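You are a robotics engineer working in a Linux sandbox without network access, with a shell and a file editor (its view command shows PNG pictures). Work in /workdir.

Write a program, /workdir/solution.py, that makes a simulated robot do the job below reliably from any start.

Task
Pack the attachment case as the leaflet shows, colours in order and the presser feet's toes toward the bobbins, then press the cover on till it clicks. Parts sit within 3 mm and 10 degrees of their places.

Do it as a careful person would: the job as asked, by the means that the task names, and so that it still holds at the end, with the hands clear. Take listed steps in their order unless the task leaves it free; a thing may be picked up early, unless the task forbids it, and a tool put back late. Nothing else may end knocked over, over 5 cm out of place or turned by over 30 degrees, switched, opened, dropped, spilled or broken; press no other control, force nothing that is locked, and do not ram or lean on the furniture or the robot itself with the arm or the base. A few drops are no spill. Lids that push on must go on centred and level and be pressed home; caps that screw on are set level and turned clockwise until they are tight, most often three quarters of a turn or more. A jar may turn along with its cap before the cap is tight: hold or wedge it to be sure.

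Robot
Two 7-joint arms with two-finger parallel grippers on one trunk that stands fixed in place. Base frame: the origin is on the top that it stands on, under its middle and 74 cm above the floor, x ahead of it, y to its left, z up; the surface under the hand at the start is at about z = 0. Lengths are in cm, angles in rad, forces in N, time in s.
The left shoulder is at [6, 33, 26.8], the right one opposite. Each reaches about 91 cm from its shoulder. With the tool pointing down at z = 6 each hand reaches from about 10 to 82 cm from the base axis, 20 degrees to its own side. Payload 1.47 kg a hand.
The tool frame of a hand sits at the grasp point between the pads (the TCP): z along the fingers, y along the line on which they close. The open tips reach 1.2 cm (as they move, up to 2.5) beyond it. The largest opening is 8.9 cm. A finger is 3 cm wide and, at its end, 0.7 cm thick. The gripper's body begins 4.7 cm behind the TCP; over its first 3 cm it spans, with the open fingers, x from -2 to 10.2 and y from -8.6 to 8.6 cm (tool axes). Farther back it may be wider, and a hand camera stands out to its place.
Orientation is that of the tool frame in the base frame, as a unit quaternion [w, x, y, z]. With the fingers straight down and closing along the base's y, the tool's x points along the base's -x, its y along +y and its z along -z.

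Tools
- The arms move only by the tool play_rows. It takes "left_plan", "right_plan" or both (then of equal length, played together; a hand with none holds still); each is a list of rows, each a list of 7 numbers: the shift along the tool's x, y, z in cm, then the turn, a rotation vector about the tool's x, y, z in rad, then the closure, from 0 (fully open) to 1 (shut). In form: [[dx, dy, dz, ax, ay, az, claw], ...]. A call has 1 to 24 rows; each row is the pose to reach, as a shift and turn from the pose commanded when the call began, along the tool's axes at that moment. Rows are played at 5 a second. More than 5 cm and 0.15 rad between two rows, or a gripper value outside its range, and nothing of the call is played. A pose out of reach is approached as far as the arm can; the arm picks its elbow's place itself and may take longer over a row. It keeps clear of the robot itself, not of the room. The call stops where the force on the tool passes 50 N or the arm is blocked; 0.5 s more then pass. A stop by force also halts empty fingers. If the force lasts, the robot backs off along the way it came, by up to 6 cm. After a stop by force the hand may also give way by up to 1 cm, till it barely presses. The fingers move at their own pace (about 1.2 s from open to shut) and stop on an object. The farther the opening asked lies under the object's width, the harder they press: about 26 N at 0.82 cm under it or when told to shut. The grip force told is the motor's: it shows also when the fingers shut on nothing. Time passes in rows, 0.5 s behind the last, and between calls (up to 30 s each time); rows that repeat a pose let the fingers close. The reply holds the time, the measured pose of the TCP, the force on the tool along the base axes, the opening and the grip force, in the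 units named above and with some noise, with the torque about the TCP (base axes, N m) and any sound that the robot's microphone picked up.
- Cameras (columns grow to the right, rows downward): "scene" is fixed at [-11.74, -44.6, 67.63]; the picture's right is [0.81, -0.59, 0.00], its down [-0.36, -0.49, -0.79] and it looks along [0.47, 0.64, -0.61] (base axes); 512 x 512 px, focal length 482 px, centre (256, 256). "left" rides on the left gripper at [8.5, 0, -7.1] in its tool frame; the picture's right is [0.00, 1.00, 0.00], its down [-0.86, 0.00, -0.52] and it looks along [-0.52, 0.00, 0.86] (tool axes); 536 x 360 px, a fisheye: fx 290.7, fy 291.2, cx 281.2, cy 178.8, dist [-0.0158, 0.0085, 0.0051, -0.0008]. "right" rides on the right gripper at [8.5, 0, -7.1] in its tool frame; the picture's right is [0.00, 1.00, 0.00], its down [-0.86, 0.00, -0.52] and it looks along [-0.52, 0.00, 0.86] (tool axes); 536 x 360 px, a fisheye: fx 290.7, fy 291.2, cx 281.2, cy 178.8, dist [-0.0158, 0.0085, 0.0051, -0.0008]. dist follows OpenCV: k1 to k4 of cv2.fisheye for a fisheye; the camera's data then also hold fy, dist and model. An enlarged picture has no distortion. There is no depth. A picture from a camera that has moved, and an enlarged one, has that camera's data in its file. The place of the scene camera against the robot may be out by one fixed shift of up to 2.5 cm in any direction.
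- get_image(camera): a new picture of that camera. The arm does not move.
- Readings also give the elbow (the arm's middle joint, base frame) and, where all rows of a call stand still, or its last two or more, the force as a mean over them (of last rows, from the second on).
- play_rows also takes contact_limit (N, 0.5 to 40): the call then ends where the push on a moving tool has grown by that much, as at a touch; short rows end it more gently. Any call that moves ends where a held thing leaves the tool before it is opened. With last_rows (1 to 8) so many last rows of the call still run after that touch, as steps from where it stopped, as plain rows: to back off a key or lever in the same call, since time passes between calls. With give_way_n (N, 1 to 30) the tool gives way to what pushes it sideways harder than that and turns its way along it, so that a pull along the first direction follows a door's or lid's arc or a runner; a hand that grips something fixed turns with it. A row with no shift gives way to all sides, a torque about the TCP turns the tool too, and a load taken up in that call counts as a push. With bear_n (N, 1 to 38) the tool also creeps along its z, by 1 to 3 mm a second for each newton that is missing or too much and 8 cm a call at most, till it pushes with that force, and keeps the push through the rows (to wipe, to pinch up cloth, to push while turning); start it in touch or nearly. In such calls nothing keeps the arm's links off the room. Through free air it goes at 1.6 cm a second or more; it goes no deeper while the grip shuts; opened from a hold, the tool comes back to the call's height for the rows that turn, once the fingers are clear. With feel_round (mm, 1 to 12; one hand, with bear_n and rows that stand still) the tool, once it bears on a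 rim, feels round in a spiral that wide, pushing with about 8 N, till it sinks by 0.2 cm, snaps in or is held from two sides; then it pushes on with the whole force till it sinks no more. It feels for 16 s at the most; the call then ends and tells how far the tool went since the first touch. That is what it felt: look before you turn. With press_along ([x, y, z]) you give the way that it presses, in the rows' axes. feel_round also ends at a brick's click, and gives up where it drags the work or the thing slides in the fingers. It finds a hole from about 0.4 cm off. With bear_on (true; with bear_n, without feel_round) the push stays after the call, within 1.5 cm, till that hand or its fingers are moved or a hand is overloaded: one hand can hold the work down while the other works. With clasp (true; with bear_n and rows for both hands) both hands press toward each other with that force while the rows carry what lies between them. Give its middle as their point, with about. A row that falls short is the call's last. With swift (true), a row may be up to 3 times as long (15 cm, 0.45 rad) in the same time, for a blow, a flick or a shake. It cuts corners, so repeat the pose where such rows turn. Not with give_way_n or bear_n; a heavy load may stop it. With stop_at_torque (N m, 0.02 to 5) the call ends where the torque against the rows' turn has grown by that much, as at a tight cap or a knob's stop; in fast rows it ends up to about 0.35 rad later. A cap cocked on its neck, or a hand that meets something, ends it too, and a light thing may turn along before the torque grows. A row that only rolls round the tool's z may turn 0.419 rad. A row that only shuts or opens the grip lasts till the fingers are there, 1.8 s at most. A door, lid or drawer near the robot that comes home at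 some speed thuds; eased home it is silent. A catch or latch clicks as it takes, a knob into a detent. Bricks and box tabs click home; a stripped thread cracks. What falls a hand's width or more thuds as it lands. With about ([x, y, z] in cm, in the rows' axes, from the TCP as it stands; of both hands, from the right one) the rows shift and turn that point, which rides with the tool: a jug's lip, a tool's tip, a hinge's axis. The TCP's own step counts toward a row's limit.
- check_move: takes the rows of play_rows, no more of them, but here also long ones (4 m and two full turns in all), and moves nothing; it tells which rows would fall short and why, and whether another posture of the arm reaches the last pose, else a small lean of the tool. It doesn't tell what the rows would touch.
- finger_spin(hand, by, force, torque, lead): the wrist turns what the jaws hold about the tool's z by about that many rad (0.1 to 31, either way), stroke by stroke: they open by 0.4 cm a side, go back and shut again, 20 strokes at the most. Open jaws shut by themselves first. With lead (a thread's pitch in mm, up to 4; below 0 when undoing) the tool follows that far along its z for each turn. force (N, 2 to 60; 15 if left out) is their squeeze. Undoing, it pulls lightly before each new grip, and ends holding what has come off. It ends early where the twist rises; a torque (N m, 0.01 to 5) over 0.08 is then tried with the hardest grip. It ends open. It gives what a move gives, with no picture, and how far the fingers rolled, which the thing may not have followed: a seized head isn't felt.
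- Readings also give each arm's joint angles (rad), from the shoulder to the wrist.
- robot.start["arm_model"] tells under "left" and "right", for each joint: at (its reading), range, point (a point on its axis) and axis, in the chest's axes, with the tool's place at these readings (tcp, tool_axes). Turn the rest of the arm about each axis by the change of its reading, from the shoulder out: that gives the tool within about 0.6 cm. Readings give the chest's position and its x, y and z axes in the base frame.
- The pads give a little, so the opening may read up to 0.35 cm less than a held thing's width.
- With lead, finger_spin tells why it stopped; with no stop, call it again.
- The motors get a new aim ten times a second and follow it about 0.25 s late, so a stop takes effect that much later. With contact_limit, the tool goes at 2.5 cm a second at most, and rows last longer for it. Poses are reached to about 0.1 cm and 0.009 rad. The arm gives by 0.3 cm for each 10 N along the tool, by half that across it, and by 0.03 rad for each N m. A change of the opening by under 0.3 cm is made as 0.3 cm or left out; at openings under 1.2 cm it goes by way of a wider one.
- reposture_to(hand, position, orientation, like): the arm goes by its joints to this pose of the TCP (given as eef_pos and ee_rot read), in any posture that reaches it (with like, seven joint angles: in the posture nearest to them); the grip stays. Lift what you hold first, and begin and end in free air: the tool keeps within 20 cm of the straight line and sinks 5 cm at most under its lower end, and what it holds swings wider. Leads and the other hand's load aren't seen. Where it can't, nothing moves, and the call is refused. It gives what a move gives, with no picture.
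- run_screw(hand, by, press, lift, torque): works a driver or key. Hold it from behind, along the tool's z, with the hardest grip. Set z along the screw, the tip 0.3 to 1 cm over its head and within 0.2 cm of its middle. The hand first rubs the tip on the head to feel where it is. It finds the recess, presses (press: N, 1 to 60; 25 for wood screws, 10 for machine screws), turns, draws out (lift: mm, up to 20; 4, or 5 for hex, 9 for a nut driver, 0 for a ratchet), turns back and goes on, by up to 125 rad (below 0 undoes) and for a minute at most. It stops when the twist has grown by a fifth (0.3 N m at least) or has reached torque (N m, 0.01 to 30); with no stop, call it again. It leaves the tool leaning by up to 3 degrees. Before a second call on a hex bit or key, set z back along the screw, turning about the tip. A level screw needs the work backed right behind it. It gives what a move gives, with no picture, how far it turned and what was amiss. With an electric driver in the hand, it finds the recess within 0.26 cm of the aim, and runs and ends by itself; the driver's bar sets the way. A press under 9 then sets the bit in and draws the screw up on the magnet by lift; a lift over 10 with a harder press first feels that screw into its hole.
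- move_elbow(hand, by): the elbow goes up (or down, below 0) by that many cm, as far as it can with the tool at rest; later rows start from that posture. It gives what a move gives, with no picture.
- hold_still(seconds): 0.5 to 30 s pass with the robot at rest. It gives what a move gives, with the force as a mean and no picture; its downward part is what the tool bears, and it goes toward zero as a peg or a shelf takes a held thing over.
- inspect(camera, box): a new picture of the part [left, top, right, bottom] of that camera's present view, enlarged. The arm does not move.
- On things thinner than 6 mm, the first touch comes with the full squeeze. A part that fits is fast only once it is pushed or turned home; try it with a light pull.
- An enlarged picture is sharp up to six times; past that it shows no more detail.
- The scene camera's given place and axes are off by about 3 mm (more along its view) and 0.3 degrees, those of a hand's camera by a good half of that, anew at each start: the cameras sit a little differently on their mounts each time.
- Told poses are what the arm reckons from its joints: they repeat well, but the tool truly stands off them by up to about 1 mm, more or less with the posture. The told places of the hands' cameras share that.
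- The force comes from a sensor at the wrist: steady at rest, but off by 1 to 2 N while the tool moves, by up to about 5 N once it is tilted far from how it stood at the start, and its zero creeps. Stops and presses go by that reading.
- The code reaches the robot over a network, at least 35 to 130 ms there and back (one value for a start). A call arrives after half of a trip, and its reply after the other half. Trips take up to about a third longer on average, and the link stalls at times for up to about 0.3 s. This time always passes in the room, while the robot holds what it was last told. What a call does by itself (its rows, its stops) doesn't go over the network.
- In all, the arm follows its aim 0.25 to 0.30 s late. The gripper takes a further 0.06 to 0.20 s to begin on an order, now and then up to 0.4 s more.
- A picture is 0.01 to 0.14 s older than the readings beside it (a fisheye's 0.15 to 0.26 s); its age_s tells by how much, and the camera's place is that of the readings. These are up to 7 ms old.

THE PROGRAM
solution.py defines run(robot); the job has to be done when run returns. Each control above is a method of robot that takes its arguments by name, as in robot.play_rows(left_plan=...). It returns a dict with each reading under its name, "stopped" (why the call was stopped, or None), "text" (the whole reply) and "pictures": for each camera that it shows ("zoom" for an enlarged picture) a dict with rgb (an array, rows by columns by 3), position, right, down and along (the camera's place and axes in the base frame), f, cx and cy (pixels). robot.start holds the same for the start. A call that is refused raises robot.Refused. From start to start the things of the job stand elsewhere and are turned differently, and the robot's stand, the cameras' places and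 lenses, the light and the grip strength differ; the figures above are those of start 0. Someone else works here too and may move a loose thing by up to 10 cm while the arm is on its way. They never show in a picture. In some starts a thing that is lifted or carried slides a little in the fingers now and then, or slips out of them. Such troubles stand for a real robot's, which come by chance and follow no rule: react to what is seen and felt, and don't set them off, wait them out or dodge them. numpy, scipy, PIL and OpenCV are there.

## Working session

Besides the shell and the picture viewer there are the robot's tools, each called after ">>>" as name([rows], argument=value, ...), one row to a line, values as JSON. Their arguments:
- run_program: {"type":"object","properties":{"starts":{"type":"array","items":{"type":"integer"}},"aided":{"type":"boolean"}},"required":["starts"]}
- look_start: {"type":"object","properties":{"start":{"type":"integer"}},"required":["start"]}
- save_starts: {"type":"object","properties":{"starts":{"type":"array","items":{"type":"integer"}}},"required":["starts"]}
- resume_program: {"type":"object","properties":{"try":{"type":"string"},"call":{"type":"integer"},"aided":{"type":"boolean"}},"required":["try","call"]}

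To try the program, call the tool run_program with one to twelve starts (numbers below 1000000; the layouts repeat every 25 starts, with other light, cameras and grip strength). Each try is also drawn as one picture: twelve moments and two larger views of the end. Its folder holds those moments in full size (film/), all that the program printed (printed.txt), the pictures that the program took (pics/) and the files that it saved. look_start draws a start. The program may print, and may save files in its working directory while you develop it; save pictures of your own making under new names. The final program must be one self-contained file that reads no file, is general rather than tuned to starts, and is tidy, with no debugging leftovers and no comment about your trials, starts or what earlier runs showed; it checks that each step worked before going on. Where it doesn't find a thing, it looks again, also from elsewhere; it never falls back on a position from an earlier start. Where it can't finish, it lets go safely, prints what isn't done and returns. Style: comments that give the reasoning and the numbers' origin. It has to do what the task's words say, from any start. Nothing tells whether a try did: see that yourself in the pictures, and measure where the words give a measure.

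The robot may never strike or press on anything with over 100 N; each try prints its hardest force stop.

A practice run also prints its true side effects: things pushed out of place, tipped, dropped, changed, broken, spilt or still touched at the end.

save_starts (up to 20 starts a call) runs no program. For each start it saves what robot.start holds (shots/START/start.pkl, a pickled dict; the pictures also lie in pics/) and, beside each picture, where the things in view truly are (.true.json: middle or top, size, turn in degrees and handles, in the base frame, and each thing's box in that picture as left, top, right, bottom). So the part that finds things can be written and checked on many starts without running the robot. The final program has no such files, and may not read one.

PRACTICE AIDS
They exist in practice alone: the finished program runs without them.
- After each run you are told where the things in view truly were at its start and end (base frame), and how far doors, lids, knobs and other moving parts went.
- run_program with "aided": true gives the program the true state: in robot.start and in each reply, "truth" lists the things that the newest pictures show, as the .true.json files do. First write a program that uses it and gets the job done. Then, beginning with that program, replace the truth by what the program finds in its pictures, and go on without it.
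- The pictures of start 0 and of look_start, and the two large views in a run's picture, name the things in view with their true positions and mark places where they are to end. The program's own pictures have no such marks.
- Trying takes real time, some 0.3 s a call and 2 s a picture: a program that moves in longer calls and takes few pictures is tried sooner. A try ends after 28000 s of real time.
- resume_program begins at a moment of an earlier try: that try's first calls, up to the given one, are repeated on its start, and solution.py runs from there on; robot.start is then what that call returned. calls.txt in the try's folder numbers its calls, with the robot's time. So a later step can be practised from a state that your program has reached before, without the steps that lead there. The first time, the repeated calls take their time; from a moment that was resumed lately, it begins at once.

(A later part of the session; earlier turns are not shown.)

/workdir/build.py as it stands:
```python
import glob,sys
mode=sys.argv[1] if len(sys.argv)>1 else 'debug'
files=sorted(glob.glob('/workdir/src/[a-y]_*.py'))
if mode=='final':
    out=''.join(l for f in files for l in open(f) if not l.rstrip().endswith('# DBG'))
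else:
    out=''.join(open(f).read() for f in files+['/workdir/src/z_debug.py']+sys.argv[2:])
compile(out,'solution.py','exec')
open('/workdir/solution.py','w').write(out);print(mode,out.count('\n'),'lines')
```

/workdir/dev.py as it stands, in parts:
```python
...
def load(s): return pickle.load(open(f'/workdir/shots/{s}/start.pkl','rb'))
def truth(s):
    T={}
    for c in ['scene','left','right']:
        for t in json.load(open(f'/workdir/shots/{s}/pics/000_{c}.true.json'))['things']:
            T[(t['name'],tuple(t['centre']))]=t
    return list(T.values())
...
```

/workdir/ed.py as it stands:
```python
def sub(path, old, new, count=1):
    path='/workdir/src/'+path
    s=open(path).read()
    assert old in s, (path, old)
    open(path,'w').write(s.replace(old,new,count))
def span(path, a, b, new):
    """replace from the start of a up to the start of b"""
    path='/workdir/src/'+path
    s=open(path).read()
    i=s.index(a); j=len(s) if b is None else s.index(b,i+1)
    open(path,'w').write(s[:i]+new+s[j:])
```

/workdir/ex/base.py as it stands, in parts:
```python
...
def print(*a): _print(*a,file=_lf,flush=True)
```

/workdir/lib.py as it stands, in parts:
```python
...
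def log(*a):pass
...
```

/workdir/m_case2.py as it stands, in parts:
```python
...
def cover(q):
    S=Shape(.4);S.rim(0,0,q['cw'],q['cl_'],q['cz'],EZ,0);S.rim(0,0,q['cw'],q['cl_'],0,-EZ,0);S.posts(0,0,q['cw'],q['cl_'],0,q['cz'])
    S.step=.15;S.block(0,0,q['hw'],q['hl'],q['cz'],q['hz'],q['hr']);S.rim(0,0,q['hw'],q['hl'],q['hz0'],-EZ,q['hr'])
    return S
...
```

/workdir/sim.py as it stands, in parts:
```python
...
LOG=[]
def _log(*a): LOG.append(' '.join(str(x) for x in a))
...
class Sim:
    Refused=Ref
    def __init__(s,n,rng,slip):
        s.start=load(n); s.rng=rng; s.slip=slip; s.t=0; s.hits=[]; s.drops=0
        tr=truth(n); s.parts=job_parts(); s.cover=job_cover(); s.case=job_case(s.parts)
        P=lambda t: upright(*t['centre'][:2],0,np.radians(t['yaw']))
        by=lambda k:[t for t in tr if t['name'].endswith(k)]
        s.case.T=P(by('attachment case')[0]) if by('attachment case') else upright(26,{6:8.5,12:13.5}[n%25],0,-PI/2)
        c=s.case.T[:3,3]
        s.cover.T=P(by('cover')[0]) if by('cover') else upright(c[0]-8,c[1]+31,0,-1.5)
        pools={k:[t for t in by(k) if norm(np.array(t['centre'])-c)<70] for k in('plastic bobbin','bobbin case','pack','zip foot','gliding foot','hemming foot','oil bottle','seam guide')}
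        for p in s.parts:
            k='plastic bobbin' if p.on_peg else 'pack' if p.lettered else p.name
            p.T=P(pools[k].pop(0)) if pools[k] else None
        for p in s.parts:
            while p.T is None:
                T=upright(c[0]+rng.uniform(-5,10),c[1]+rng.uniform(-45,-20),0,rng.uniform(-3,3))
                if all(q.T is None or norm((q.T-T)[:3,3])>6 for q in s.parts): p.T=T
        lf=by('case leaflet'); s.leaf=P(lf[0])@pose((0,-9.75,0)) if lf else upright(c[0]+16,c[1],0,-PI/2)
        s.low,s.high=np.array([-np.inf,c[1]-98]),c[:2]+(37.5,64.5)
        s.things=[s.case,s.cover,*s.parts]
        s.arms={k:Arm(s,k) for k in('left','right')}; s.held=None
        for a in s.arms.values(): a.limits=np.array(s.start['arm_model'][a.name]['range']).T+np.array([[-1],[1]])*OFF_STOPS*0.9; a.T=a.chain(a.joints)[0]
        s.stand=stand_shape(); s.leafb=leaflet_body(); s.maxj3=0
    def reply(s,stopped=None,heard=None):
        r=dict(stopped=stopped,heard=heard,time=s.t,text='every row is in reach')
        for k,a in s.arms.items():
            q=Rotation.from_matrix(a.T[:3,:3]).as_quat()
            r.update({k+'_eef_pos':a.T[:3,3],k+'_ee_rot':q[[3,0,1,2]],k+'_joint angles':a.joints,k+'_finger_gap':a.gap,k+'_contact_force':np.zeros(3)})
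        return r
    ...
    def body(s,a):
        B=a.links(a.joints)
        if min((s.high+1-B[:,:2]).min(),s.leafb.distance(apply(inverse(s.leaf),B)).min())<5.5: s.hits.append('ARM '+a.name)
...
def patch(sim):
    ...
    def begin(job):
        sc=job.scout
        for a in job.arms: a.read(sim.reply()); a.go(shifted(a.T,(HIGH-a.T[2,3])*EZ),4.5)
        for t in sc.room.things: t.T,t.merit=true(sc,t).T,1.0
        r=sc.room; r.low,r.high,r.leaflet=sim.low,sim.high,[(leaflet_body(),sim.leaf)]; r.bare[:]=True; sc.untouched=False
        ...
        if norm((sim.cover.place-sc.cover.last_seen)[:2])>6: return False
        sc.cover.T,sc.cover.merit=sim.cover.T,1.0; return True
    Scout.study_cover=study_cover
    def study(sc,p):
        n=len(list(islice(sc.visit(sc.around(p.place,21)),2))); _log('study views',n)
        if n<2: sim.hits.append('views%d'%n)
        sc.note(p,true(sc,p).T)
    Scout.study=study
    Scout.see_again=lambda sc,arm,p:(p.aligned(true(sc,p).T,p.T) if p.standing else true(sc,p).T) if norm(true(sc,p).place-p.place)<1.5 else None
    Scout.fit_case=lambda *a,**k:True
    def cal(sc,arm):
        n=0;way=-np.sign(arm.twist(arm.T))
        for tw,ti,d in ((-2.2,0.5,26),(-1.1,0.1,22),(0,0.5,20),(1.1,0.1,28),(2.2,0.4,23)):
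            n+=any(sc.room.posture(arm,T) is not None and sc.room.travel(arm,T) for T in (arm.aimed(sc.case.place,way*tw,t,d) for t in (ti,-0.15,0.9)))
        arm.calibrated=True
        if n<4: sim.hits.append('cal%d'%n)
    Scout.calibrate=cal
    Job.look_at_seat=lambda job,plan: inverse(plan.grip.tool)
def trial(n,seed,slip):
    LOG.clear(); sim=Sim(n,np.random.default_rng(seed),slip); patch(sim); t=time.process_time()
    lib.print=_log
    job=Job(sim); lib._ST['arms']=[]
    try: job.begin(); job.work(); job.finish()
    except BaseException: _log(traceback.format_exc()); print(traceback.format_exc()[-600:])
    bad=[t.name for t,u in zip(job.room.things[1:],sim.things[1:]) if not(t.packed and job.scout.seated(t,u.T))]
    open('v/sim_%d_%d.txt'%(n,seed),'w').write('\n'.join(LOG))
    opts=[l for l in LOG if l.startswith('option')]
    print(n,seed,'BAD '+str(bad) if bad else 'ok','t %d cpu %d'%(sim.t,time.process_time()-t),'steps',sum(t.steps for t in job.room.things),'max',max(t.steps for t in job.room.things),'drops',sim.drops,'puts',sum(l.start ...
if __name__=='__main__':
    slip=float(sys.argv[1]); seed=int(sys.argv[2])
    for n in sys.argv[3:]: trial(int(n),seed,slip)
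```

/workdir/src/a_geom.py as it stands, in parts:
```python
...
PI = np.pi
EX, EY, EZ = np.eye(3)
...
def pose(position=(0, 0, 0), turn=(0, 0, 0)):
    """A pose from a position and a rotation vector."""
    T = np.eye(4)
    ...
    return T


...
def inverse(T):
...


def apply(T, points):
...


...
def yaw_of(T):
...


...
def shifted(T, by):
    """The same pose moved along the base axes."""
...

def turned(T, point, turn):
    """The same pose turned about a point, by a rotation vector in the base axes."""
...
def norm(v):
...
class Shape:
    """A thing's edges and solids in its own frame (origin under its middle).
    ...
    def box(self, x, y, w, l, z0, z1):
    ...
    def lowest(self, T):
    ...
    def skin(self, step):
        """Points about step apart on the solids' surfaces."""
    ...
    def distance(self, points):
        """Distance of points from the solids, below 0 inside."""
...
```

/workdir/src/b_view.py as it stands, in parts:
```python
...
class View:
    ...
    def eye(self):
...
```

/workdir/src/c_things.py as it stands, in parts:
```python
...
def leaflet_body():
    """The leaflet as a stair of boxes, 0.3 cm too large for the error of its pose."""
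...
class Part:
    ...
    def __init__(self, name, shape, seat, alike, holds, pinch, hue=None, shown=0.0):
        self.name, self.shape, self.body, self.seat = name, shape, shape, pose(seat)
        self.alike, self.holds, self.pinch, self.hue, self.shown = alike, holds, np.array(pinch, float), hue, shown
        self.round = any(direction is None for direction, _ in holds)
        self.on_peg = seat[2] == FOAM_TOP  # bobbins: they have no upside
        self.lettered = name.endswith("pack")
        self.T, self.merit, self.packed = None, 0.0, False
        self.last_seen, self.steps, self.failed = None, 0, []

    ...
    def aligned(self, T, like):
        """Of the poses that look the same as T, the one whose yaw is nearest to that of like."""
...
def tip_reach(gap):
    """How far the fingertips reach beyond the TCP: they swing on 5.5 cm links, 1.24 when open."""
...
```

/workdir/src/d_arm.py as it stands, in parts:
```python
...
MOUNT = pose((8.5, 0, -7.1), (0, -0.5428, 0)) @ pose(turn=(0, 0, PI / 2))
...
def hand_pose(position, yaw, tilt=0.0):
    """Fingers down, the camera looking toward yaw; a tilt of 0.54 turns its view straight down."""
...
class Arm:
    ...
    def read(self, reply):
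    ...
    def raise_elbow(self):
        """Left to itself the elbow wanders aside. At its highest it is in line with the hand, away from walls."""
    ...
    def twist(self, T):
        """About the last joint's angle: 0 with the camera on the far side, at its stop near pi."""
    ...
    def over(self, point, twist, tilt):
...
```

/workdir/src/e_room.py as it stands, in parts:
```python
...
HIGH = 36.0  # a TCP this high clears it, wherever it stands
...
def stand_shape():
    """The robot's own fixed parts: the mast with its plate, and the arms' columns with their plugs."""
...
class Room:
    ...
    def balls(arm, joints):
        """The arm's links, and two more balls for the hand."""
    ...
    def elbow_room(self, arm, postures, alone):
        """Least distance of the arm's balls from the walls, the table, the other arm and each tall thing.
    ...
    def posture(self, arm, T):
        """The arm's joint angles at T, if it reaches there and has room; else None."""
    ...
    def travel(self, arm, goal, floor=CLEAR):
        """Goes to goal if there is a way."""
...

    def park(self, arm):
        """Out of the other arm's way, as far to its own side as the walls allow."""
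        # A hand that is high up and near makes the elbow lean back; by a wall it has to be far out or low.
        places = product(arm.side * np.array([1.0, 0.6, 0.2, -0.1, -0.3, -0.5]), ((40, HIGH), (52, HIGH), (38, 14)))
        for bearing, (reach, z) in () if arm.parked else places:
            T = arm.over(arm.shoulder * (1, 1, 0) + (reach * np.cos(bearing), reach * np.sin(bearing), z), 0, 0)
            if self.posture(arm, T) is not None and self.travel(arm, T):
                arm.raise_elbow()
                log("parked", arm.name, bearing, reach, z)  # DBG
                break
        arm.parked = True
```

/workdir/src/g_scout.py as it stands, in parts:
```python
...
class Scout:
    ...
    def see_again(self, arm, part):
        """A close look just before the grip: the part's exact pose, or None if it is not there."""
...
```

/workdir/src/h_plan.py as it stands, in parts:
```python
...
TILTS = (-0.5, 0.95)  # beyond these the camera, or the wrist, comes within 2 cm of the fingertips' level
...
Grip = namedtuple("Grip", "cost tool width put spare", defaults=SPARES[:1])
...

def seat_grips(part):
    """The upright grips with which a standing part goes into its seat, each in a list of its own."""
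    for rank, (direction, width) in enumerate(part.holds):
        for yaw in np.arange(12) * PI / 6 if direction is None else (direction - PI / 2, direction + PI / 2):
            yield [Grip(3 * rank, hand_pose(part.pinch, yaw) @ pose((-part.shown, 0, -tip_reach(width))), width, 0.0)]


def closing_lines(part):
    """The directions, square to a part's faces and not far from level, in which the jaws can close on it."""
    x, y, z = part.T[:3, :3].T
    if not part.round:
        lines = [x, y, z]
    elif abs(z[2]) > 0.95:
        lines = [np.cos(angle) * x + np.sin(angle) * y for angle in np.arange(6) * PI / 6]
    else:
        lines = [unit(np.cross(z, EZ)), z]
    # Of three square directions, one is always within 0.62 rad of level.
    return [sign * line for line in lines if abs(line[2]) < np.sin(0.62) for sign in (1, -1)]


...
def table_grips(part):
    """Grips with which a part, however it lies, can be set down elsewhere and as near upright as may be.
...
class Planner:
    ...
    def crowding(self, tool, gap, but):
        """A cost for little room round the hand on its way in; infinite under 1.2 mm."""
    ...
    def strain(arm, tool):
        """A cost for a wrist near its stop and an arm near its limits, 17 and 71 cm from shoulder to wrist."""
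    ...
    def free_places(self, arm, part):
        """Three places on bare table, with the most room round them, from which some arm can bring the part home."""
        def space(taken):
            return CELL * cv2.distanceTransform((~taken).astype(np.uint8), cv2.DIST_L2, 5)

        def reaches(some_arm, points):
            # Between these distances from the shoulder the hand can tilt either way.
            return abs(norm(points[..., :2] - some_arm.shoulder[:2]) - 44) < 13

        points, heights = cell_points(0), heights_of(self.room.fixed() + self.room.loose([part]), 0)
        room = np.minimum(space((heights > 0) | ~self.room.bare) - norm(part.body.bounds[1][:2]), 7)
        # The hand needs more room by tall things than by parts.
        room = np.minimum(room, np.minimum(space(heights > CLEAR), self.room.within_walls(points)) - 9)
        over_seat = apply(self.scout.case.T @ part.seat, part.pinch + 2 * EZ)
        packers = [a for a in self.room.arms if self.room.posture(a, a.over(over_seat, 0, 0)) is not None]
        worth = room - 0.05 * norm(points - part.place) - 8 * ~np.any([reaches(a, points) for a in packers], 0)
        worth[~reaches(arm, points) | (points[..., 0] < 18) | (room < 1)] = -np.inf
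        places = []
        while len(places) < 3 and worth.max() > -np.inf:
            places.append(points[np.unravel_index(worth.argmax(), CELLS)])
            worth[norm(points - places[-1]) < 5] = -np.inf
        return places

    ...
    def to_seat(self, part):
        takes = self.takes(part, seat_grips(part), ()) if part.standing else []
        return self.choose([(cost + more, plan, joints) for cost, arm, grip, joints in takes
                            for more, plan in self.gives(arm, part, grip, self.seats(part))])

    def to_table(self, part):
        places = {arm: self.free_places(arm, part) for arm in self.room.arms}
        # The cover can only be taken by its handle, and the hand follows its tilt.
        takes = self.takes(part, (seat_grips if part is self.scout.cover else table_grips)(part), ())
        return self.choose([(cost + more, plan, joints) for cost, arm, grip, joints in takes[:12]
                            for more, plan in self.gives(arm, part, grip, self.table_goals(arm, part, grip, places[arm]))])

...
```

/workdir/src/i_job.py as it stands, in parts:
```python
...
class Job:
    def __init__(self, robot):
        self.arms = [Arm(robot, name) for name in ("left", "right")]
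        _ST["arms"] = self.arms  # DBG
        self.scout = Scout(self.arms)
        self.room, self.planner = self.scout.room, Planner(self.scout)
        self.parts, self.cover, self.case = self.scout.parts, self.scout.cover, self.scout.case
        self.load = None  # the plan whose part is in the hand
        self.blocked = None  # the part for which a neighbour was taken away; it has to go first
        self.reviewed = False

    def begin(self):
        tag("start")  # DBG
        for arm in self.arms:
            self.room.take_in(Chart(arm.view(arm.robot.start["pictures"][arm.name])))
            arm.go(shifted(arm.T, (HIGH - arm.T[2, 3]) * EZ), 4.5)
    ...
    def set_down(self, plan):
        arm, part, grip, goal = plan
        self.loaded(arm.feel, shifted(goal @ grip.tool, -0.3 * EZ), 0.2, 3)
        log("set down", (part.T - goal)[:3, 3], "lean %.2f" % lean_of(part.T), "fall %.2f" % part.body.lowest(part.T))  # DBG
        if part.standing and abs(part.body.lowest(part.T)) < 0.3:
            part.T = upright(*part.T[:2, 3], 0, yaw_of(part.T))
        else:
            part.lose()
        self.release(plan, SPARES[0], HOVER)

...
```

```bash
cd /workdir && cat > tmp.py <<'E'
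from sim import *
sim=Sim(12,np.random.default_rng(0),0); patch(sim)
job=Job(sim); job.begin()
P=job.planner; c=job.cover
print(job.arms[0].limits)
for gs in seat_grips(c):
    g=gs[0]; take=c.T@g.tool
    for a in job.arms:
        q=a.posture(take)
        print(a.name,g.width,'twist %.2f'%a.twist(take),'reach %.1f'%norm(apply(take,-24.7*EZ)-a.shoulder),'strain',P.strain(a,take),'crowd',P.crowding(take,g.width+1.4,[c]),q, q is not None and job.room.elbow_room(a,[q],True))
a=job.arms[0]
for r in (16,17,18,19,20,21,22,24):
    T=a.over(np.array([6+r,33,4.]),0,0); print(r,a.posture(T))
E
python tmp.py; grep -n "cover" runs/023_start12/log.txt | head -20 | cut -c1-200
```

```text
[[-3.054 -2.025 -1.7   -0.052 -3.054 -1.658 -3.054]
 [ 3.054  2.059  1.7    3.159  3.054  3.107  3.054]]
left 1.6 twist -1.59 reach 18.9 strain 2.1321100495743566 crowd 0.0 None False
right 1.6 twist -2.60 reach 74.1 strain inf crowd 0.0 None False
left 1.6 twist 1.55 reach 18.9 strain 2.1321100495743566 crowd 0.0 None False
right 1.6 twist 0.55 reach 74.1 strain inf crowd 0.0 None False
left 6.9 twist 3.12 reach 18.7 strain inf crowd inf None False
right 6.9 twist 2.12 reach 74.1 strain inf crowd inf None False
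left 6.9 twist -0.02 reach 18.7 strain 2.1871646439096244 crowd 0.0 None False
right 6.9 twist -1.02 reach 74.1 strain inf crowd 0.0 None False
16 None
17 None
18 None
19 None
20 None
21 None
22 None
24 [ 0.001 -0.367  0.     3.054 -0.     0.454  0.   ]
3:   8.9 cover fit 0.75 [23.044 38.711 -0.224] [ 0.003 -0.005  1.884]
24:   cover 1.00 (array([23.04, 38.71,  0.  ]), 108) 
338: 494.4 == cover [23.04 38.71  3.5 ]
353: 500.2 == cover [23.04 38.71  3.5 ]
354: 500.2 MISHAP cover no arm can take it where it lies
355: 500.2 == cover False
356: 509.3 cover fit 0.71 [22.954 38.821 -0.139] [0.005 0.001 1.887]
358: 509.3 == cover [22.95 38.82  3.5 ]
373: 516.5 == cover [22.95 38.82  3.5 ]
374: 516.5 MISHAP cover no arm can take it where it lies
375: 516.5 == cover False
376: 521.6 cover fit 0.73 [22.891 38.823 -0.017] [0.002 0.002 1.894]
378: 521.6 == cover [22.89 38.82  3.5 ]
394: 526.2 == cover [22.89 38.82  3.5 ]
395: 526.2 MISHAP cover no arm can take it where it lies
396: 526.2 == cover False
397: 531.3 cover fit 0.74 [22.893 38.828 -0.007] [0.002 0.002 1.894]
399: 531.3 == cover [22.89 38.83  3.5 ]
414: 534.5 == cover [22.89 38.83  3.5 ]
415: 534.5 MISHAP cover no arm can take it where it lies
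```

```bash
cd /workdir && python - <<'E'
from sim import *
for n in range(25):
    s=Sim(n,np.random.default_rng(0),0)
    c=s.case.T[:2,3]; v=s.cover.T[:2,3]
    sh=np.array([[6,33],[6,-33]])
    P=np.array([p.T[:2,3] for p in s.parts]); d=norm(P[:,None]-sh)
    has=[t['name'] for t in truth(n)]
    print(n,c,'cover',v,(v-c).round(1),'yaw %.0f'%np.degrees(yaw_of(s.cover.T)),'r',norm(v-sh).round(0),'seen' if any('cover' in h for h in has) else 'UNSEEN','parts min r %.0f max nearest %.0f'%(d.min(),d.min(1).max()),'xmin %.0f'%P[:,0].min(),'leaf',(s.leaf[:2,3]-c).round(0),'%.0f'%np.degrees(yaw_of(s.leaf)))
E
```

```text
0 [36.  23.5] cover [37.6 55.6] [ 1.6 32.1] yaw -94 r [39. 94.] seen parts min r 30 max nearest 57 xmin 17 leaf [17.  6.] -90
1 [36.  23.5] cover [26.1 51.5] [-9.9 28. ] yaw 66 r [27. 87.] seen parts min r 19 max nearest 62 xmin 12 leaf [16.  4.] -90
2 [36.  23.5] cover [32.  61.5] [-4. 38.] yaw -6 r [39. 98.] seen parts min r 24 max nearest 57 xmin 16 leaf [15.  2.] -91
3 [ 31.  -11.5] cover [20.  14.5] [-11.  26.] yaw 23 r [23. 50.] seen parts min r 14 max nearest 49 xmin 9 leaf [12.  4.] -83
4 [31.  18.5] cover [30.4 47.4] [-0.6 28.9] yaw 42 r [28. 84.] seen parts min r 25 max nearest 58 xmin 13 leaf [16.  4.] -90
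5 [31.  23.5] cover [18. 56.] [-13.   32.5] yaw 24 r [26. 90.] seen parts min r 17 max nearest 56 xmin 12 leaf [16.  7.] -85
6 [26.   8.5] cover [27.3 43.9] [ 1.3 35.4] yaw -179 r [24. 80.] seen parts min r 15 max nearest 45 xmin 8 leaf [16.  4.] -90
7 [36.  23.5] cover [29.  50.5] [-7. 27.] yaw -104 r [29. 87.] seen parts min r 15 max nearest 64 xmin 11 leaf [15.  8.] -85
8 [31.  18.5] cover [32.2 49.7] [ 1.2 31.2] yaw 138 r [31. 87.] seen parts min r 30 max nearest 55 xmin 20 leaf [16.  4.] -90
9 [26.   3.5] cover [28.2 29. ] [ 2.2 25.5] yaw 163 r [23. 66.] seen parts min r 11 max nearest 44 xmin 3 leaf [17.  4.] -89
10 [36.  23.5] cover [26.4 54.3] [-9.6 30.8] yaw -145 r [29. 90.] seen parts min r 18 max nearest 59 xmin 15 leaf [16.  1.] -93
11 [36.  23.5] cover [25.3 51.6] [-10.7  28.1] yaw 43 r [27. 87.] seen parts min r 30 max nearest 68 xmin 21 leaf [17.  9.] -91
12 [26.  13.5] cover [23.  38.9] [-3.  25.4] yaw 108 r [18. 74.] seen parts min r 21 max nearest 47 xmin 12 leaf [17.  4.] -92
13 [31.  18.5] cover [24.1 46. ] [-6.9 27.5] yaw -49 r [22. 81.] seen parts min r 21 max nearest 52 xmin 10 leaf [14.  6.] -83
14 [26.  23.5] cover [20.5 50.8] [-5.5 27.3] yaw -50 r [23. 85.] seen parts min r 10 max nearest 57 xmin 5 leaf [16.  8.] -86
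15 [36.  23.5] cover [27.5 52.3] [-8.5 28.8] yaw -44 r [29. 88.] seen parts min r 19 max nearest 58 xmin 14 leaf [17.  2.] -90
16 [31.  18.5] cover [25.  46.6] [-6.  28.1] yaw -57 r [23. 82.] seen parts min r 19 max nearest 51 xmin 8 leaf [17.  1.] -91
17 [36.  23.5] cover [25.5 51.2] [-10.5  27.7] yaw -131 r [27. 86.] seen parts min r 22 max nearest 63 xmin 21 leaf [16. 10.] -89
18 [36.  23.5] cover [26.4 50.7] [-9.6 27.2] yaw 69 r [27. 86.] seen parts min r 29 max nearest 63 xmin 16 leaf [17.  6.] -91
19 [31.  18.5] cover [28.1 53.2] [-2.9 34.7] yaw -62 r [30. 89.] seen parts min r 20 max nearest 56 xmin 8 leaf [16.  7.] -90
20 [36.  18.5] cover [25.  47.9] [-11.   29.4] yaw 126 r [24. 83.] seen parts min r 28 max nearest 59 xmin 22 leaf [16.  6.] -89
21 [ 36.  -16.5] cover [19.9  7.2] [-16.1  23.7] yaw 11 r [29. 43.] seen parts min r 10 max nearest 59 xmin 16 leaf [12. 15.] -84
22 [36.  23.5] cover [22.8 49.2] [-13.2  25.7] yaw 41 r [23. 84.] seen parts min r 21 max nearest 62 xmin 21 leaf [15. -1.] -86
23 [ 36.  -16.5] cover [18.1  9.8] [-17.9  26.3] yaw 15 r [26. 44.] seen parts min r 16 max nearest 58 xmin 21 leaf [14.  9.] -90
24 [26.   8.5] cover [29.1 37.3] [ 3.1 28.8] yaw 115 r [23. 74.] seen parts min r 12 max nearest 42 xmin 8 leaf [17.  4.] -91
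```

```bash
cd /workdir && python - <<'E'
from ed import *
span('h_plan.py','def seat_grips(part):','def closing_lines','''def own_grips(part, tilts=(0,)):
    """The grips on a part's own holds, each in a list of its own. Into its seat it goes with an upright one."""
    for (rank, (direction, width)), tilt in product(enumerate(part.holds), tilts):
        # A finger's end is taken for a square of 3 cm whose lowest corner is at the pinch's height.
        middle = part.pinch + 1.5 * (np.cos(tilt) + abs(np.sin(tilt))) * EZ
        for yaw in np.arange(12) * PI / 6 if direction is None else (direction - PI / 2, direction + PI / 2):
            tool = hand_pose(middle, yaw, tilt) @ pose((-part.shown, 0, 1.5 - tip_reach(width)))
            yield [Grip(3 * rank + 8 * abs(tilt), tool, width, tilt)]


''')
sub('h_plan.py','self.takes(part, seat_grips(part), ())','self.takes(part, own_grips(part), ())')
sub('h_plan.py','''        # The cover can only be taken by its handle, and the hand follows its tilt.
        takes = self.takes(part, (seat_grips if part is self.scout.cover else table_grips)(part), ())
''','''        # The cover can only be taken by its handle. Within 23 cm of a shoulder the hand has to lean for that.
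        grips = own_grips(part, (0, 0.3, -0.3, 0.6, TILTS[0], 0.85)) if part is self.scout.cover else table_grips(part)
        takes = self.takes(part, grips, ())
''')
s=open('sim.py').read()
s=s.replace('''    def __init__(s,n,rng,slip):
''','''    def __init__(s,n,rng,slip,at=None,moves=0):
''')
s=s.replace('''        s.low,s.high=np.array([-np.inf,c[1]-98]),c[:2]+(37.5,64.5)
        s.things=[s.case,s.cover,*s.parts]
''','''        s.things=[s.case,s.cover,*s.parts]; s.stand=stand_shape(); s.leafb=leaflet_body(); s.moves=moves
        if at is not None:
            d=np.r_[np.array(at)-c[:2],0]; c=c+d; s.leaf=shifted(s.leaf,d)
            for t in s.things: t.T=shifted(t.T,d)
        s.low,s.high=np.array([-np.inf,c[1]-98]),c[:2]+(37.5,64.5)
''')
s=s.replace('''    def reply(s,''','''    def free(s,p,gap):
        pts=apply(p.T,p.body.skin(0.5))
        return pts[:,0].min()>-5 and all(b.distance(apply(inverse(T),pts)).min()>gap for b,T in [(q.body,q.T) for q in s.things if q is not p]+[(s.leafb,s.leaf),(s.stand,np.eye(4))])
    def push(s,p):
        T=p.T
        for k in range(100):
            a=s.rng.uniform(-PI,PI); p.T=shifted(turned(T,T[:3,3],s.rng.uniform(-0.4,0.4)*EZ),s.rng.uniform(6,10)*np.array([np.cos(a),np.sin(a),0]))
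            if s.free(p,0.5): _log('SIMMOVE',p.name,p.place); return
        p.T=T
    def reply(s,''',1)
s=s.replace('''    Scout.see_again=lambda sc,arm,p:(p.aligned(true(sc,p).T,p.T) if p.standing else true(sc,p).T) if norm(true(sc,p).place-p.place)<1.5 else None
''','''    def see_again(sc,arm,p):
        t=true(sc,p)
        if p.steps<=(2 if p is sc.cover else 1) and t.standing and t.T[2,3]<0.1 and sim.rng.random()<sim.moves: sim.push(t)
        return (p.aligned(t.T,p.T) if p.standing else t.T) if norm(t.place-p.place)<1.5 else None
    Scout.see_again=see_again
''')
s=s.replace("def trial(n,seed,slip):\n    LOG.clear(); sim=Sim(n,np.random.default_rng(seed),slip);","def trial(n,seed,slip,at=None,moves=0):\n    LOG.clear(); sim=Sim(n,np.random.default_rng(seed),slip,at,moves);")
s=s.replace("open('v/sim_%d_%d.txt'%(n,seed),'w')","open('v/sim_%d_%d%s.txt'%(n,seed,'' if at is None else '_%d_%d'%tuple(at)),'w')").replace("print(n,seed,'BAD","print(n,seed,at or '','BAD")
s=s.replace("trial(int(n),seed,slip)","trial(int(n),seed,slip,moves=float(os.environ.get('MOVES',0)))")
open('sim.py','w').write(s)
E
(python sim.py 0 0 12 0 1 2 3 4 5 6 7 8 9 10 11 > v/o1.txt &  python sim.py 0 0 13 14 15 16 17 18 19 20 21 22 23 24 > v/o2.txt; wait); cat v/o1.txt v/o2.txt
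```

```text
12 0  ok t 313 cpu 12 steps 16 max 3 drops 0 puts 1 failopt 0 parks 4 j3 0.8 top 7.1 mis 0 
0 0  ok t 287 cpu 9 steps 15 max 2 drops 0 puts 0 failopt 0 parks 4 j3 0.8 top 7.2 mis 0 
1 0  ok t 314 cpu 12 steps 16 max 2 drops 0 puts 1 failopt 0 parks 5 j3 0.8 top 7.1 mis 0 
2 0  ok t 246 cpu 9 steps 15 max 2 drops 0 puts 0 failopt 0 parks 2 j3 0.5 top 7.1 mis 0 
3 0  ok t 375 cpu 29 steps 18 max 2 drops 0 puts 3 failopt 8 parks 6 j3 1.3 top 10.4 mis 0 
4 0  ok t 330 cpu 16 steps 18 max 2 drops 0 puts 3 failopt 0 parks 3 j3 1.3 top 7.1 mis 0 
5 0  ok t 299 cpu 26 steps 16 max 2 drops 0 puts 1 failopt 26 parks 3 j3 0.7 top 7.0 mis 0 
6 0  ok t 330 cpu 34 steps 18 max 2 drops 0 puts 3 failopt 22 parks 4 j3 0.7 top 7.1 mis 0 
7 0  ok t 340 cpu 37 steps 18 max 2 drops 0 puts 3 failopt 27 parks 5 j3 0.8 top 7.2 mis 0 
8 0  ok t 332 cpu 10 steps 15 max 2 drops 0 puts 0 failopt 0 parks 5 j3 0.9 top 7.2 mis 0 
9 0  ok t 359 cpu 20 steps 17 max 2 drops 0 puts 2 failopt 7 parks 6 j3 1.0 top 8.2 mis 0 
10 0  ok t 287 cpu 29 steps 16 max 2 drops 0 puts 1 failopt 32 parks 4 j3 0.9 top 7.0 mis 0 
11 0  ok t 259 cpu 12 steps 16 max 2 drops 0 puts 1 failopt 0 parks 2 j3 0.8 top 7.0 mis 0 
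13 0  ok t 301 cpu 10 steps 15 max 2 drops 0 puts 0 failopt 0 parks 5 j3 1.0 top 7.3 mis 0 
14 0  BAD ['cover', 'red bobbin', 'yellow bobbin', 'green bobbin'] t 589 cpu 413 steps 47 max 12 drops 0 puts 37 failopt 660 parks 4 j3 0.8 top 4.9 mis 0 
15 0  ok t 298 cpu 23 steps 16 max 2 drops 0 puts 1 failopt 24 parks 4 j3 1.0 top 7.2 mis 0 
16 0  ok t 308 cpu 9 steps 15 max 2 drops 0 puts 0 failopt 0 parks 5 j3 0.8 top 7.3 mis 0 
17 0  ok t 238 cpu 8 steps 15 max 2 drops 0 puts 0 failopt 0 parks 2 j3 1.0 top 7.0 mis 0 
18 0  ok t 310 cpu 13 steps 16 max 2 drops 0 puts 1 failopt 2 parks 4 j3 0.7 top 7.3 mis 0 
19 0  ok t 340 cpu 15 steps 17 max 2 drops 0 puts 2 failopt 0 parks 5 j3 0.9 top 7.1 mis 0 
20 0  ok t 301 cpu 10 steps 15 max 2 drops 0 puts 0 failopt 0 parks 4 j3 1.0 top 7.2 mis 0 
21 0  ok t 321 cpu 13 steps 17 max 2 drops 0 puts 2 failopt 0 parks 3 j3 1.1 top 7.1 mis 0 
22 0  ok t 318 cpu 10 steps 15 max 2 drops 0 puts 0 failopt 0 parks 6 j3 0.9 top 7.0 mis 0 
23 0  ok t 303 cpu 18 steps 16 max 2 drops 0 puts 1 failopt 9 parks 4 j3 1.3 top 7.1 mis 0 
24 0  ok t 335 cpu 19 steps 18 max 2 drops 0 puts 3 failopt 2 parks 5 j3 1.0 top 7.3 mis 0 
```

```bash
cd /workdir && grep -n "parked\|check\|STOP" runs/023_start14/log.txt | cut -c1-220 | head -20; grep "rollout failed" v/sim_14_0.txt | cut -c1-120 | awk 'NR%400==1' | head -20; grep -v "^elbow\|rollout" v/sim_14_0.txt | head -12 | cut -c1-200
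```

```text
39:  46.2 parked left 1.0 40 36.0
103: 216.4 parked right -1.0 40 36.0
129: 293.4 parked left 1.0 40 36.0
255: 592.3 parked right -1.0 40 36.0
263: 613.9 left STOP stopped in row 11 (left hand): the force on the tool changed by as much as was asked; the commanded pose now lies on the row's line, as far along as the tool got HEARD snap at [25.99 23.57  8.88] gap
269: 627.5 parked left 1.0 40 36.0
rollout failed ('room', array([32.6, 17.4,  5.5, 19.2]), array([7., 7., 7., 7.]))
rollout failed ('room', array([25.6, 17.4,  5.7, 16.4]), array([7., 7., 7., 7.]))
rollout failed ('room', array([26.5, 17.4,  5.8, 22.6]), array([7., 7., 7., 7.]))
rollout failed ('room', array([26.5, 17.4,  5.8, 22.6]), array([7., 7., 7., 7.]))
rollout failed ('room', array([26.5, 17.4,  5.8, 22.6]), array([7., 7., 7., 7.]))
rollout failed ('room', array([25.5, 17.4,  5.4, 21.4]), array([7., 7., 7., 7.]))
rollout failed ('room', array([25.5, 17.4,  5.4, 21.4]), array([7., 7., 7., 7.]))
rollout failed ('room', array([25.5, 17.4,  5.4, 21.4]), array([7., 7., 7., 7.]))
rollout failed ('room', array([25.5, 17.4,  5.4, 21.4]), array([7., 7., 7., 7.]))
rollout failed ('room', array([25.5, 17.4,  5.4, 21.4]), array([7., 7., 7., 7.]))
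rollout failed ('room', array([25.5, 17.4,  5.4, 21.4]), array([7., 7., 7., 7.]))
rollout failed ('room', array([16.5, 17.4,  6.3, 27.7]), array([7., 7., 7., 7.]))
rollout failed ('room', array([16.5, 17.4,  6.3, 27.7]), array([7., 7., 7., 7.]))
rollout failed ('room', array([16.5, 17.4,  6.3, 27.7]), array([7., 7., 7., 7.]))
rollout failed ('room', array([16.5, 17.4,  6.3, 27.7]), array([7., 7., 7., 7.]))
rollout failed ('room', array([16.5, 17.4,  6.3, 27.7]), array([7., 7., 7., 7.]))
rollout failed ('room', array([16.5, 17.4,  6.3, 27.7]), array([7., 7., 7., 7.]))
== red bobbin [26.2  -3.    0.45]
parked left 1.0 40 36.0
no route right [26.2 -3.   3.9] [21.5 31.   7.3] [ 0.978  0.04   0.     2.642 -0.     0.459  0.961]
option right red bobbin cost 3.3 w 2.10 1.4 lean 0.00 put 0.00 twists -0.96 -1.86 goal [21.5 31.   1.6] None
no route right [26.2 -3.   3.9] [21.5 31.   7.3] [ 0.978  0.04   0.     2.642 -0.     0.46  -1.133]
option right red bobbin cost 3.4 w 2.10 1.4 lean 0.00 put 0.00 twists 1.13 -1.33 goal [21.5 31.   1.6] None
no route right [26.2 -3.   3.9] [21.5 31.   7.3] [ 0.978  0.04   0.     2.642 -0.     0.459  2.008]
option right red bobbin cost 3.5 w 2.10 1.4 lean 0.00 put 0.00 twists -2.01 -1.33 goal [21.5 31.   1.6] None
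no route right [26.2 -3.   3.9] [21.5 31.   7.3] [ 0.978  0.04   0.     2.642 -0.     0.46  -1.133]
option right red bobbin cost 3.6 w 2.10 1.4 lean 0.00 put 0.00 twists 1.13 0.24 goal [21.5 31.   1.6] None
no route right [26.2 -3.   3.9] [21.5 31.   7.3] [ 0.978  0.04   0.     2.642 -0.     0.46  -0.61 ]
option right red bobbin cost 3.6 w 2.10 1.4 lean 0.00 put 0.00 twists 0.61 -1.86 goal [21.5 31.   1.6] None
```

```bash
cd /workdir && python - <<'E'
from ed import *
span('e_room.py','    def park(self, arm):',None,'''    def parking_places(self, arm):
        """Poses out of the other arm's way: as far to its own side as the walls allow, and off the space over the case."""
        case, space, places = self.things[0], Shape(1), []
        space.box(0, 0, 21, 14.6, 0, HIGH)
        # A hand that is high up and near makes the elbow lean back; by a wall it has to be far out or low.
        for bearing, (reach, z) in product((1.0, 0.6, 0.2, -0.1, -0.3, -0.5), ((40, HIGH), (52, HIGH), (38, 14))):
            way = np.array([np.cos(bearing), arm.side * np.sin(bearing), 0])
            T = arm.over(arm.shoulder * (1, 1, 0) + reach * way + z * EZ, 0, 0)
            if (joints := self.posture(arm, T)) is not None:
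                # Turning aside swings the shoulder's housing forward. At 11 cm it leaves room for the other hand.
                clear = 11 if case.T is None else space.distance(apply(inverse(case.T), self.balls(arm, joints))).min()
                places.append((-min(int(clear), 11), T))
        return [T for _, T in sorted(places, key=first)]

    def park(self, arm):
        if not arm.parked and any(self.travel(arm, T) for T in self.parking_places(arm)):
            arm.raise_elbow()
            log("parked", arm.name, arm.T[:3, 3], "%.1f" % arm.bearing(arm.T))  # DBG
        arm.parked = True
''')
E
(python sim.py 0 0 14 12 9 > v/o1.txt &  python sim.py 0 0 6 24 3 21 > v/o2.txt; wait); cat v/o1.txt v/o2.txt; grep parked v/sim_14_0.txt v/sim_6_0.txt v/sim_9_0.txt v/sim_21_0.txt
```

```text
14 0  ok t 320 cpu 13 steps 16 max 2 drops 0 puts 1 failopt 0 parks 5 j3 0.7 top 7.3 mis 0 
12 0  ok t 311 cpu 11 steps 16 max 3 drops 0 puts 1 failopt 0 parks 4 j3 0.8 top 7.1 mis 0 
9 0  ok t 359 cpu 20 steps 17 max 2 drops 0 puts 2 failopt 7 parks 6 j3 1.0 top 8.2 mis 0 
6 0  ok t 330 cpu 33 steps 18 max 2 drops 0 puts 3 failopt 22 parks 4 j3 0.7 top 7.1 mis 0 
24 0  ok t 335 cpu 20 steps 18 max 2 drops 0 puts 3 failopt 2 parks 5 j3 1.0 top 7.3 mis 0 
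3 0  ok t 375 cpu 29 steps 18 max 2 drops 0 puts 3 failopt 8 parks 6 j3 1.3 top 10.4 mis 0 
21 0  ok t 321 cpu 13 steps 17 max 2 drops 0 puts 2 failopt 0 parks 3 j3 1.1 top 7.1 mis 0 
v/sim_14_0.txt:parked left [45.198 40.943 35.991] 0.2
v/sim_14_0.txt:parked right [ 39.013 -55.586  36.   ] -0.6
v/sim_14_0.txt:parked left [45.203 40.947 36.   ] 0.2
v/sim_14_0.txt:parked right [ 39.013 -55.586  36.   ] -0.6
v/sim_14_0.txt:parked left [45.203 40.947 36.   ] 0.2
v/sim_6_0.txt:parked right [ 27.622 -66.633  36.006] -1.0
v/sim_6_0.txt:parked left [39.013 55.606 36.   ] 0.6
v/sim_6_0.txt:parked right [ 27.612 -66.639  36.   ] -1.0
v/sim_6_0.txt:parked left [39.013 55.606 36.   ] 0.6
v/sim_9_0.txt:parked left [38.991 55.59  36.012] 0.6
v/sim_9_0.txt:parked right [ 27.602 -66.659  36.   ] -1.0
v/sim_9_0.txt:parked left [39.003 55.586 36.   ] 0.6
v/sim_9_0.txt:parked right [ 27.602 -66.659  36.   ] -1.0
v/sim_9_0.txt:parked left [39.003 55.586 36.   ] 0.6
v/sim_9_0.txt:parked right [ 27.602 -66.659  36.   ] -1.0
v/sim_21_0.txt:parked right [ 27.601 -66.659  35.985] -1.0
v/sim_21_0.txt:parked left [57.73  27.809 36.   ] -0.1
v/sim_21_0.txt:parked right [ 27.602 -66.659  36.   ] -1.0
```

```bash
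cd /workdir && python - <<'E'
from ed import *
sub('c_things.py','self.last_seen, self.steps, self.failed = None, 0, []','self.last_seen, self.steps, self.failed, self.stops = None, 0, [], []')
sub('h_plan.py','''        worth[~reaches(arm, points)''','''        # If it has to be moved again, its earlier places were no good.
        worth -= 4 * sum(norm(points - stop) < 8 for stop in part.stops)
        worth[~reaches(arm, points)''')
sub('i_job.py','''        if part.standing and abs(part.body.lowest(part.T)) < 0.3:
''','''        part.stops.append(part.place)
        if part.standing and abs(part.body.lowest(part.T)) < 0.3:
''')
sub('i_job.py','''        self.reviewed = False
        try:
            if self.load:''','''        self.reviewed = False
        for arm in self.arms:
            # One that found no way round the case tries again; more may be known of the room by now.
            arm.calibrated &= arm.mount is not MOUNT
        try:
            if self.load:''')
s=open('sim.py').read()
s=s.replace("s.start=load(n); s.rng=rng","s.start=load(n if at is None else 21 if at[1]<0 else 9 if at[0]<30 else 0); s.rng=rng")
s=s.replace("        arm.calibrated=True\n","        arm.calibrated=True; arm.mount=MOUNT.copy()\n")
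open('sim.py','w').write(s)
E
cat > t_shift.py <<'E'
from sim import *
rng=np.random.default_rng(int(sys.argv[1])); k=0
while k<int(sys.argv[2]):
    n=int(rng.integers(25)); at=(int(rng.choice([26,31,36,41])),float(rng.choice(np.arange(-16.5,24,5))))
    s=Sim(n,np.random.default_rng(0),0,at)
    P=np.array([p.T[:2,3] for p in s.things[1:]]); d=norm(P[:,None]-np.array([[6,33],[6,-33]]))
    if d.min(1).max()>69 or P[:,0].min()<2 or not all(s.free(p,-0.1) for p in s.things[1:]) or d.min()<9: continue
    if np.allclose(Sim(n,np.random.default_rng(0),0).case.T[:2,3],at): continue
    k+=1; trial(n,0,0,at)
E
python build.py debug; nohup python t_shift.py 1 70 > v/shift1.txt 2>&1 &
```

```text
debug 2437 lines
```

>>> run_program(starts=[12,6,9,24])

```text
start 12: the program ran to its end; ended at 567 s after 398 calls; force stops 0; side effects: none; picture: runs/027_start12/film.png
truly, at the start (base frame, cm): plastic bobbin middle [11.5, 4.4, 0.5], turned -3.0 degrees; plastic bobbin middle [38.0, 4.0, 0.5], turned 49.0 degrees; plastic bobbin middle [32.4, -16.3, 0.5], turned -135.0 degrees; plastic bobbin middle [38.6, -31.1, 0.5], turned -132.0 degrees; bobbin case middle [26.7, -33.1, 0.7], turned 82.0 degrees; bobbin case middle [37.3, 22.7, 0.7], turned -63.0 degrees; zip foot middle [29.9, -11.0, 1.2], turned 175.0 degrees; gliding foot middle [20.8, -3.1, 1.2], turned -148.0 degrees; hemming foot middle [25.4, -1.5, 1.2], turned 10.0 degrees; needle pack middle [28.1, -27.5, 0.8], turned 23.0 degrees; needle pack middle [51.0, -18.3, 0.8], turned 170.0 degrees; oil bottle middle [22.2, -8.8, 2.1], turned 78.0 degrees; seam guide middle [38.6, -11.0, 0.8], turned 96.0 degrees; clear cover middle [23.0, 38.9, 3.5], turned 108.0 degrees; case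 leaflet middle [52.6, 16.8, 13.3], turned -92.0 degrees; winder leaflet middle [32.9, -70.0, 13.3], turned -90.0 degrees
truly, at the end (base frame, cm): plastic bobbin middle [21.5, 21.0, 2.1], turned -9.0 degrees; plastic bobbin middle [21.5, 17.4, 2.1], turned -41.0 degrees; plastic bobbin middle [21.5, 13.8, 2.1], turned -136.0 degrees; plastic bobbin middle [21.5, 10.2, 2.1], turned 79.0 degrees; bobbin case middle [25.8, 6.1, 1.9], turned 90.0 degrees; bobbin case middle [21.7, 6.1, 1.9], turned -90.0 degrees; zip foot middle [25.8, 21.2, 2.4], turned -90.0 degrees; gliding foot middle [25.8, 17.6, 2.4], turned -90.0 degrees; hemming foot middle [25.8, 14.1, 2.4], turned -90.0 degrees; needle pack middle [30.4, 20.0, 2.0], turned 90.0 degrees; needle pack middle [30.3, 13.7, 2.0], turned -90.0 degrees; oil bottle middle [30.0, 6.5, 3.3], turned 78.0 degrees; seam guide middle [25.8, 10.1, 2.0], turned 90.0 degrees; clear cover middle [26.0, 13.5, 4.5], turned 90.0 degrees; winder leaflet middle [32.9, -70.0, 13.3], turned -90.0 degrees; case leaflet middle [52.6, 16.8, 13.3], turned -92.0 degrees
blue bobbin: it slipped out of the fingers
All parts are packed, and the cover has clicked home.

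start 6: the program ran to its end; ended at 740 s after 504 calls; force stops 0; side effects: none; picture: runs/027_start6/film.png
truly, at the start (base frame, cm): plastic bobbin middle [20.5, -29.7, 0.5], turned -63.0 degrees; plastic bobbin middle [43.0, -11.9, 0.5], turned -100.0 degrees; plastic bobbin middle [40.8, -19.8, 0.5], turned 74.0 degrees; plastic bobbin middle [47.4, -14.5, 0.5], turned -74.0 degrees; bobbin case middle [37.6, -9.7, 0.7], turned -4.0 degrees; bobbin case middle [24.0, -21.1, 0.7], turned 65.0 degrees; zip foot middle [9.8, -4.4, 1.2], turned -120.0 degrees; gliding foot middle [14.4, -14.1, 1.2], turned -160.0 degrees; hemming foot middle [35.8, -23.2, 1.2], turned -85.0 degrees; needle pack middle [30.9, -17.4, 0.8], turned 173.0 degrees; needle pack middle [38.1, 9.8, 0.8], turned 113.0 degrees; oil bottle middle [8.1, -17.4, 2.1], turned 43.0 degrees; seam guide middle [32.1, -7.3, 0.8], turned -75.0 degrees; clear cover middle [27.3, 43.9, 3.5], turned -179.0 degrees; case leaflet middle [51.9, 12.5, 13.3], turned -90.0 degrees; winder leaflet middle [32.9, -75.0, 13.3], turned -90.0 degrees
truly, at the end (base frame, cm): plastic bobbin middle [21.5, 16.0, 2.1], turned -62.0 degrees; plastic bobbin middle [21.5, 12.5, 2.1], turned -56.0 degrees; plastic bobbin middle [21.5, 8.8, 2.1], turned 66.0 degrees; plastic bobbin middle [21.5, 5.2, 2.1], turned 68.0 degrees; bobbin case middle [25.7, 1.2, 1.9], turned 90.0 degrees; bobbin case middle [21.7, 1.1, 1.9], turned 91.0 degrees; zip foot middle [25.8, 16.3, 2.4], turned -90.0 degrees; gliding foot middle [25.8, 12.6, 2.4], turned -90.0 degrees; hemming foot middle [25.7, 9.1, 2.4], turned -90.0 degrees; needle pack middle [30.4, 15.0, 2.0], turned -90.0 degrees; needle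 pack middle [30.4, 8.7, 2.0], turned 90.0 degrees; oil bottle middle [29.9, 1.6, 3.3], turned 44.0 degrees; seam guide middle [25.8, 5.1, 2.0], turned -90.0 degrees; clear cover middle [26.0, 8.5, 4.5], turned 90.0 degrees; winder leaflet middle [32.9, -75.0, 13.3], turned -90.0 degrees
yellow bobbin: the jaws did not close on it as they should
blue bobbin: it slipped out of the fingers
cover: it slipped out of the fingers
All parts are packed, and the cover has clicked home.

start 9: the program ran to its end; ended at 689 s after 430 calls; force stops 0; side effects: none; picture: runs/027_start9/film.png
truly, at the start (base frame, cm): plastic bobbin middle [30.6, -41.2, 0.5], turned -51.0 degrees; plastic bobbin middle [37.7, -3.1, 0.5], turned -25.0 degrees; plastic bobbin middle [14.8, -40.0, 0.5], turned 151.0 degrees; plastic bobbin middle [2.8, -12.7, 0.5], turned 163.0 degrees; bobbin case middle [33.9, -16.6, 0.7], turned 23.0 degrees; bobbin case middle [10.1, -9.7, 0.7], turned 3.0 degrees; zip foot middle [40.9, -30.9, 1.2], turned -124.0 degrees; gliding foot middle [37.7, -12.0, 1.2], turned -131.0 degrees; hemming foot middle [8.6, -17.1, 1.2], turned -14.0 degrees; needle pack middle [29.4, -29.7, 0.8], turned 162.0 degrees; needle pack middle [16.0, -12.3, 0.8], turned 163.0 degrees; oil bottle middle [48.8, -32.5, 2.1], turned 160.0 degrees; seam guide middle [26.8, -18.2, 0.8], turned -166.0 degrees; clear cover middle [28.2, 29.0, 3.5], turned 163.0 degrees; case leaflet middle [52.4, 7.2, 13.3], turned -89.0 degrees; attachment case middle [26.0, 3.5, 1.3], turned -90.0 degrees
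truly, at the end (base frame, cm): plastic bobbin middle [21.5, 10.9, 2.1], turned 40.0 degrees; plastic bobbin middle [21.5, 7.3, 2.1], turned -111.0 degrees; plastic bobbin middle [21.5, 3.8, 2.1], turned -118.0 degrees; plastic bobbin middle [21.5, 0.2, 2.1], turned -114.0 degrees; bobbin case middle [21.7, -3.9, 1.9], turned 90.0 degrees; bobbin case middle [25.7, -4.0, 1.9], turned 90.0 degrees; zip foot middle [25.8, 11.2, 2.4], turned -90.0 degrees; gliding foot middle [25.8, 7.6, 2.4], turned -90.0 degrees; hemming foot middle [25.8, 3.9, 2.4], turned -90.0 degrees; needle pack middle [30.4, 9.9, 2.0], turned -90.0 degrees; needle pack middle [30.4, 3.6, 2.0], turned 90.0 degrees; oil bottle middle [30.1, -3.5, 3.3], turned 160.0 degrees; seam guide middle [25.8, 0.1, 2.0], turned -90.0 degrees; clear cover middle [26.0, 3.5, 4.5], turned 90.0 degrees; winder leaflet middle [32.9, -80.0, 13.3], turned -90.0 degrees
cover: the arm fell short of its goal
All parts are packed, and the cover has clicked home.

start 24: the program ran to its end; ended at 1802 s after 835 calls; force stops 0; side effects: none; picture: runs/027_start24/film.png
truly, at the start (base frame, cm): plastic bobbin middle [40.0, -15.1, 0.5], turned -138.0 degrees; plastic bobbin middle [15.0, -4.5, 0.5], turned -113.0 degrees; plastic bobbin middle [37.5, 5.7, 0.5], turned -63.0 degrees; plastic bobbin middle [17.2, -29.2, 0.5], turned 63.0 degrees; bobbin case middle [36.3, -9.4, 0.7], turned -103.0 degrees; bobbin case middle [26.8, -23.6, 0.7], turned 0.0 degrees; zip foot middle [32.1, -33.8, 1.2], turned 172.0 degrees; gliding foot middle [38.1, -21.4, 1.2], turned -64.0 degrees; hemming foot middle [29.4, -6.5, 1.2], turned -35.0 degrees; needle pack middle [23.3, -12.5, 0.8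], turned -120.0 degrees; needle pack middle [7.9, -2.4, 0.8], turned -65.0 degrees; oil bottle middle [25.3, -37.8, 2.1], turned 132.0 degrees; seam guide middle [10.7, 6.4, 0.8], turned 140.0 degrees; clear cover middle [29.1, 37.3, 3.5], turned 115.0 degrees; case leaflet middle [52.4, 11.9, 13.3], turned -91.0 degrees; attachment case middle [26.0, 8.5, 1.3], turned -90.0 degrees
truly, at the end (base frame, cm): plastic bobbin middle [21.5, 16.0, 2.1], turned -47.0 degrees; plastic bobbin middle [21.5, 12.4, 2.1], turned -112.0 degrees; plastic bobbin middle [21.5, 8.8, 2.1], turned -67.0 degrees; plastic bobbin middle [21.5, 5.2, 2.1], turned 155.0 degrees; bobbin case middle [25.7, 1.1, 1.9], turned -90.0 degrees; bobbin case middle [31.1, -17.9, 0.7], turned -39.0 degrees; zip foot middle [25.8, 16.2, 2.4], turned -90.0 degrees; gliding foot middle [25.9, 12.6, 2.4], turned -90.0 degrees; hemming foot middle [25.8, 9.0, 2.4], turned -90.0 degrees; needle pack middle [22.8, -18.7, 0.8], turned 141.0 degrees; needle pack middle [7.9, -2.4, 0.8], turned -65.0 degrees; oil bottle middle [30.0, 1.5, 3.3], turned 132.0 degrees; seam guide middle [27.1, -10.3, 0.8], turned -154.0 degrees; clear cover middle [29.1, 37.3, 3.5], turned 115.0 degrees; attachment case middle [26.0, 8.5, 1.3], turned -90.0 degrees; winder leaflet middle [32.9, -75.0, 13.3], turned -90.0 degrees
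bobbin case: no way was found to carry it
bobbin case: no arm can take it where it lies
bobbin case: no arm can take it where it lies
bobbin case: no arm can take it where it lies
bobbin case: no arm can take it where it lies
bobbin case: no arm can take it where it lies
purple needle pack: no arm can take it where it lies
purple needle pack: no arm can take it where it lies
purple needle pack: no arm can take it where it lies
purple needle pack: no arm can take it where it lies
purple needle pack: no arm can take it where it lies
purple needle pack: no arm can take it where it lies
Not done: bobbin case, orange needle pack, purple needle pack, seam guide, cover
```

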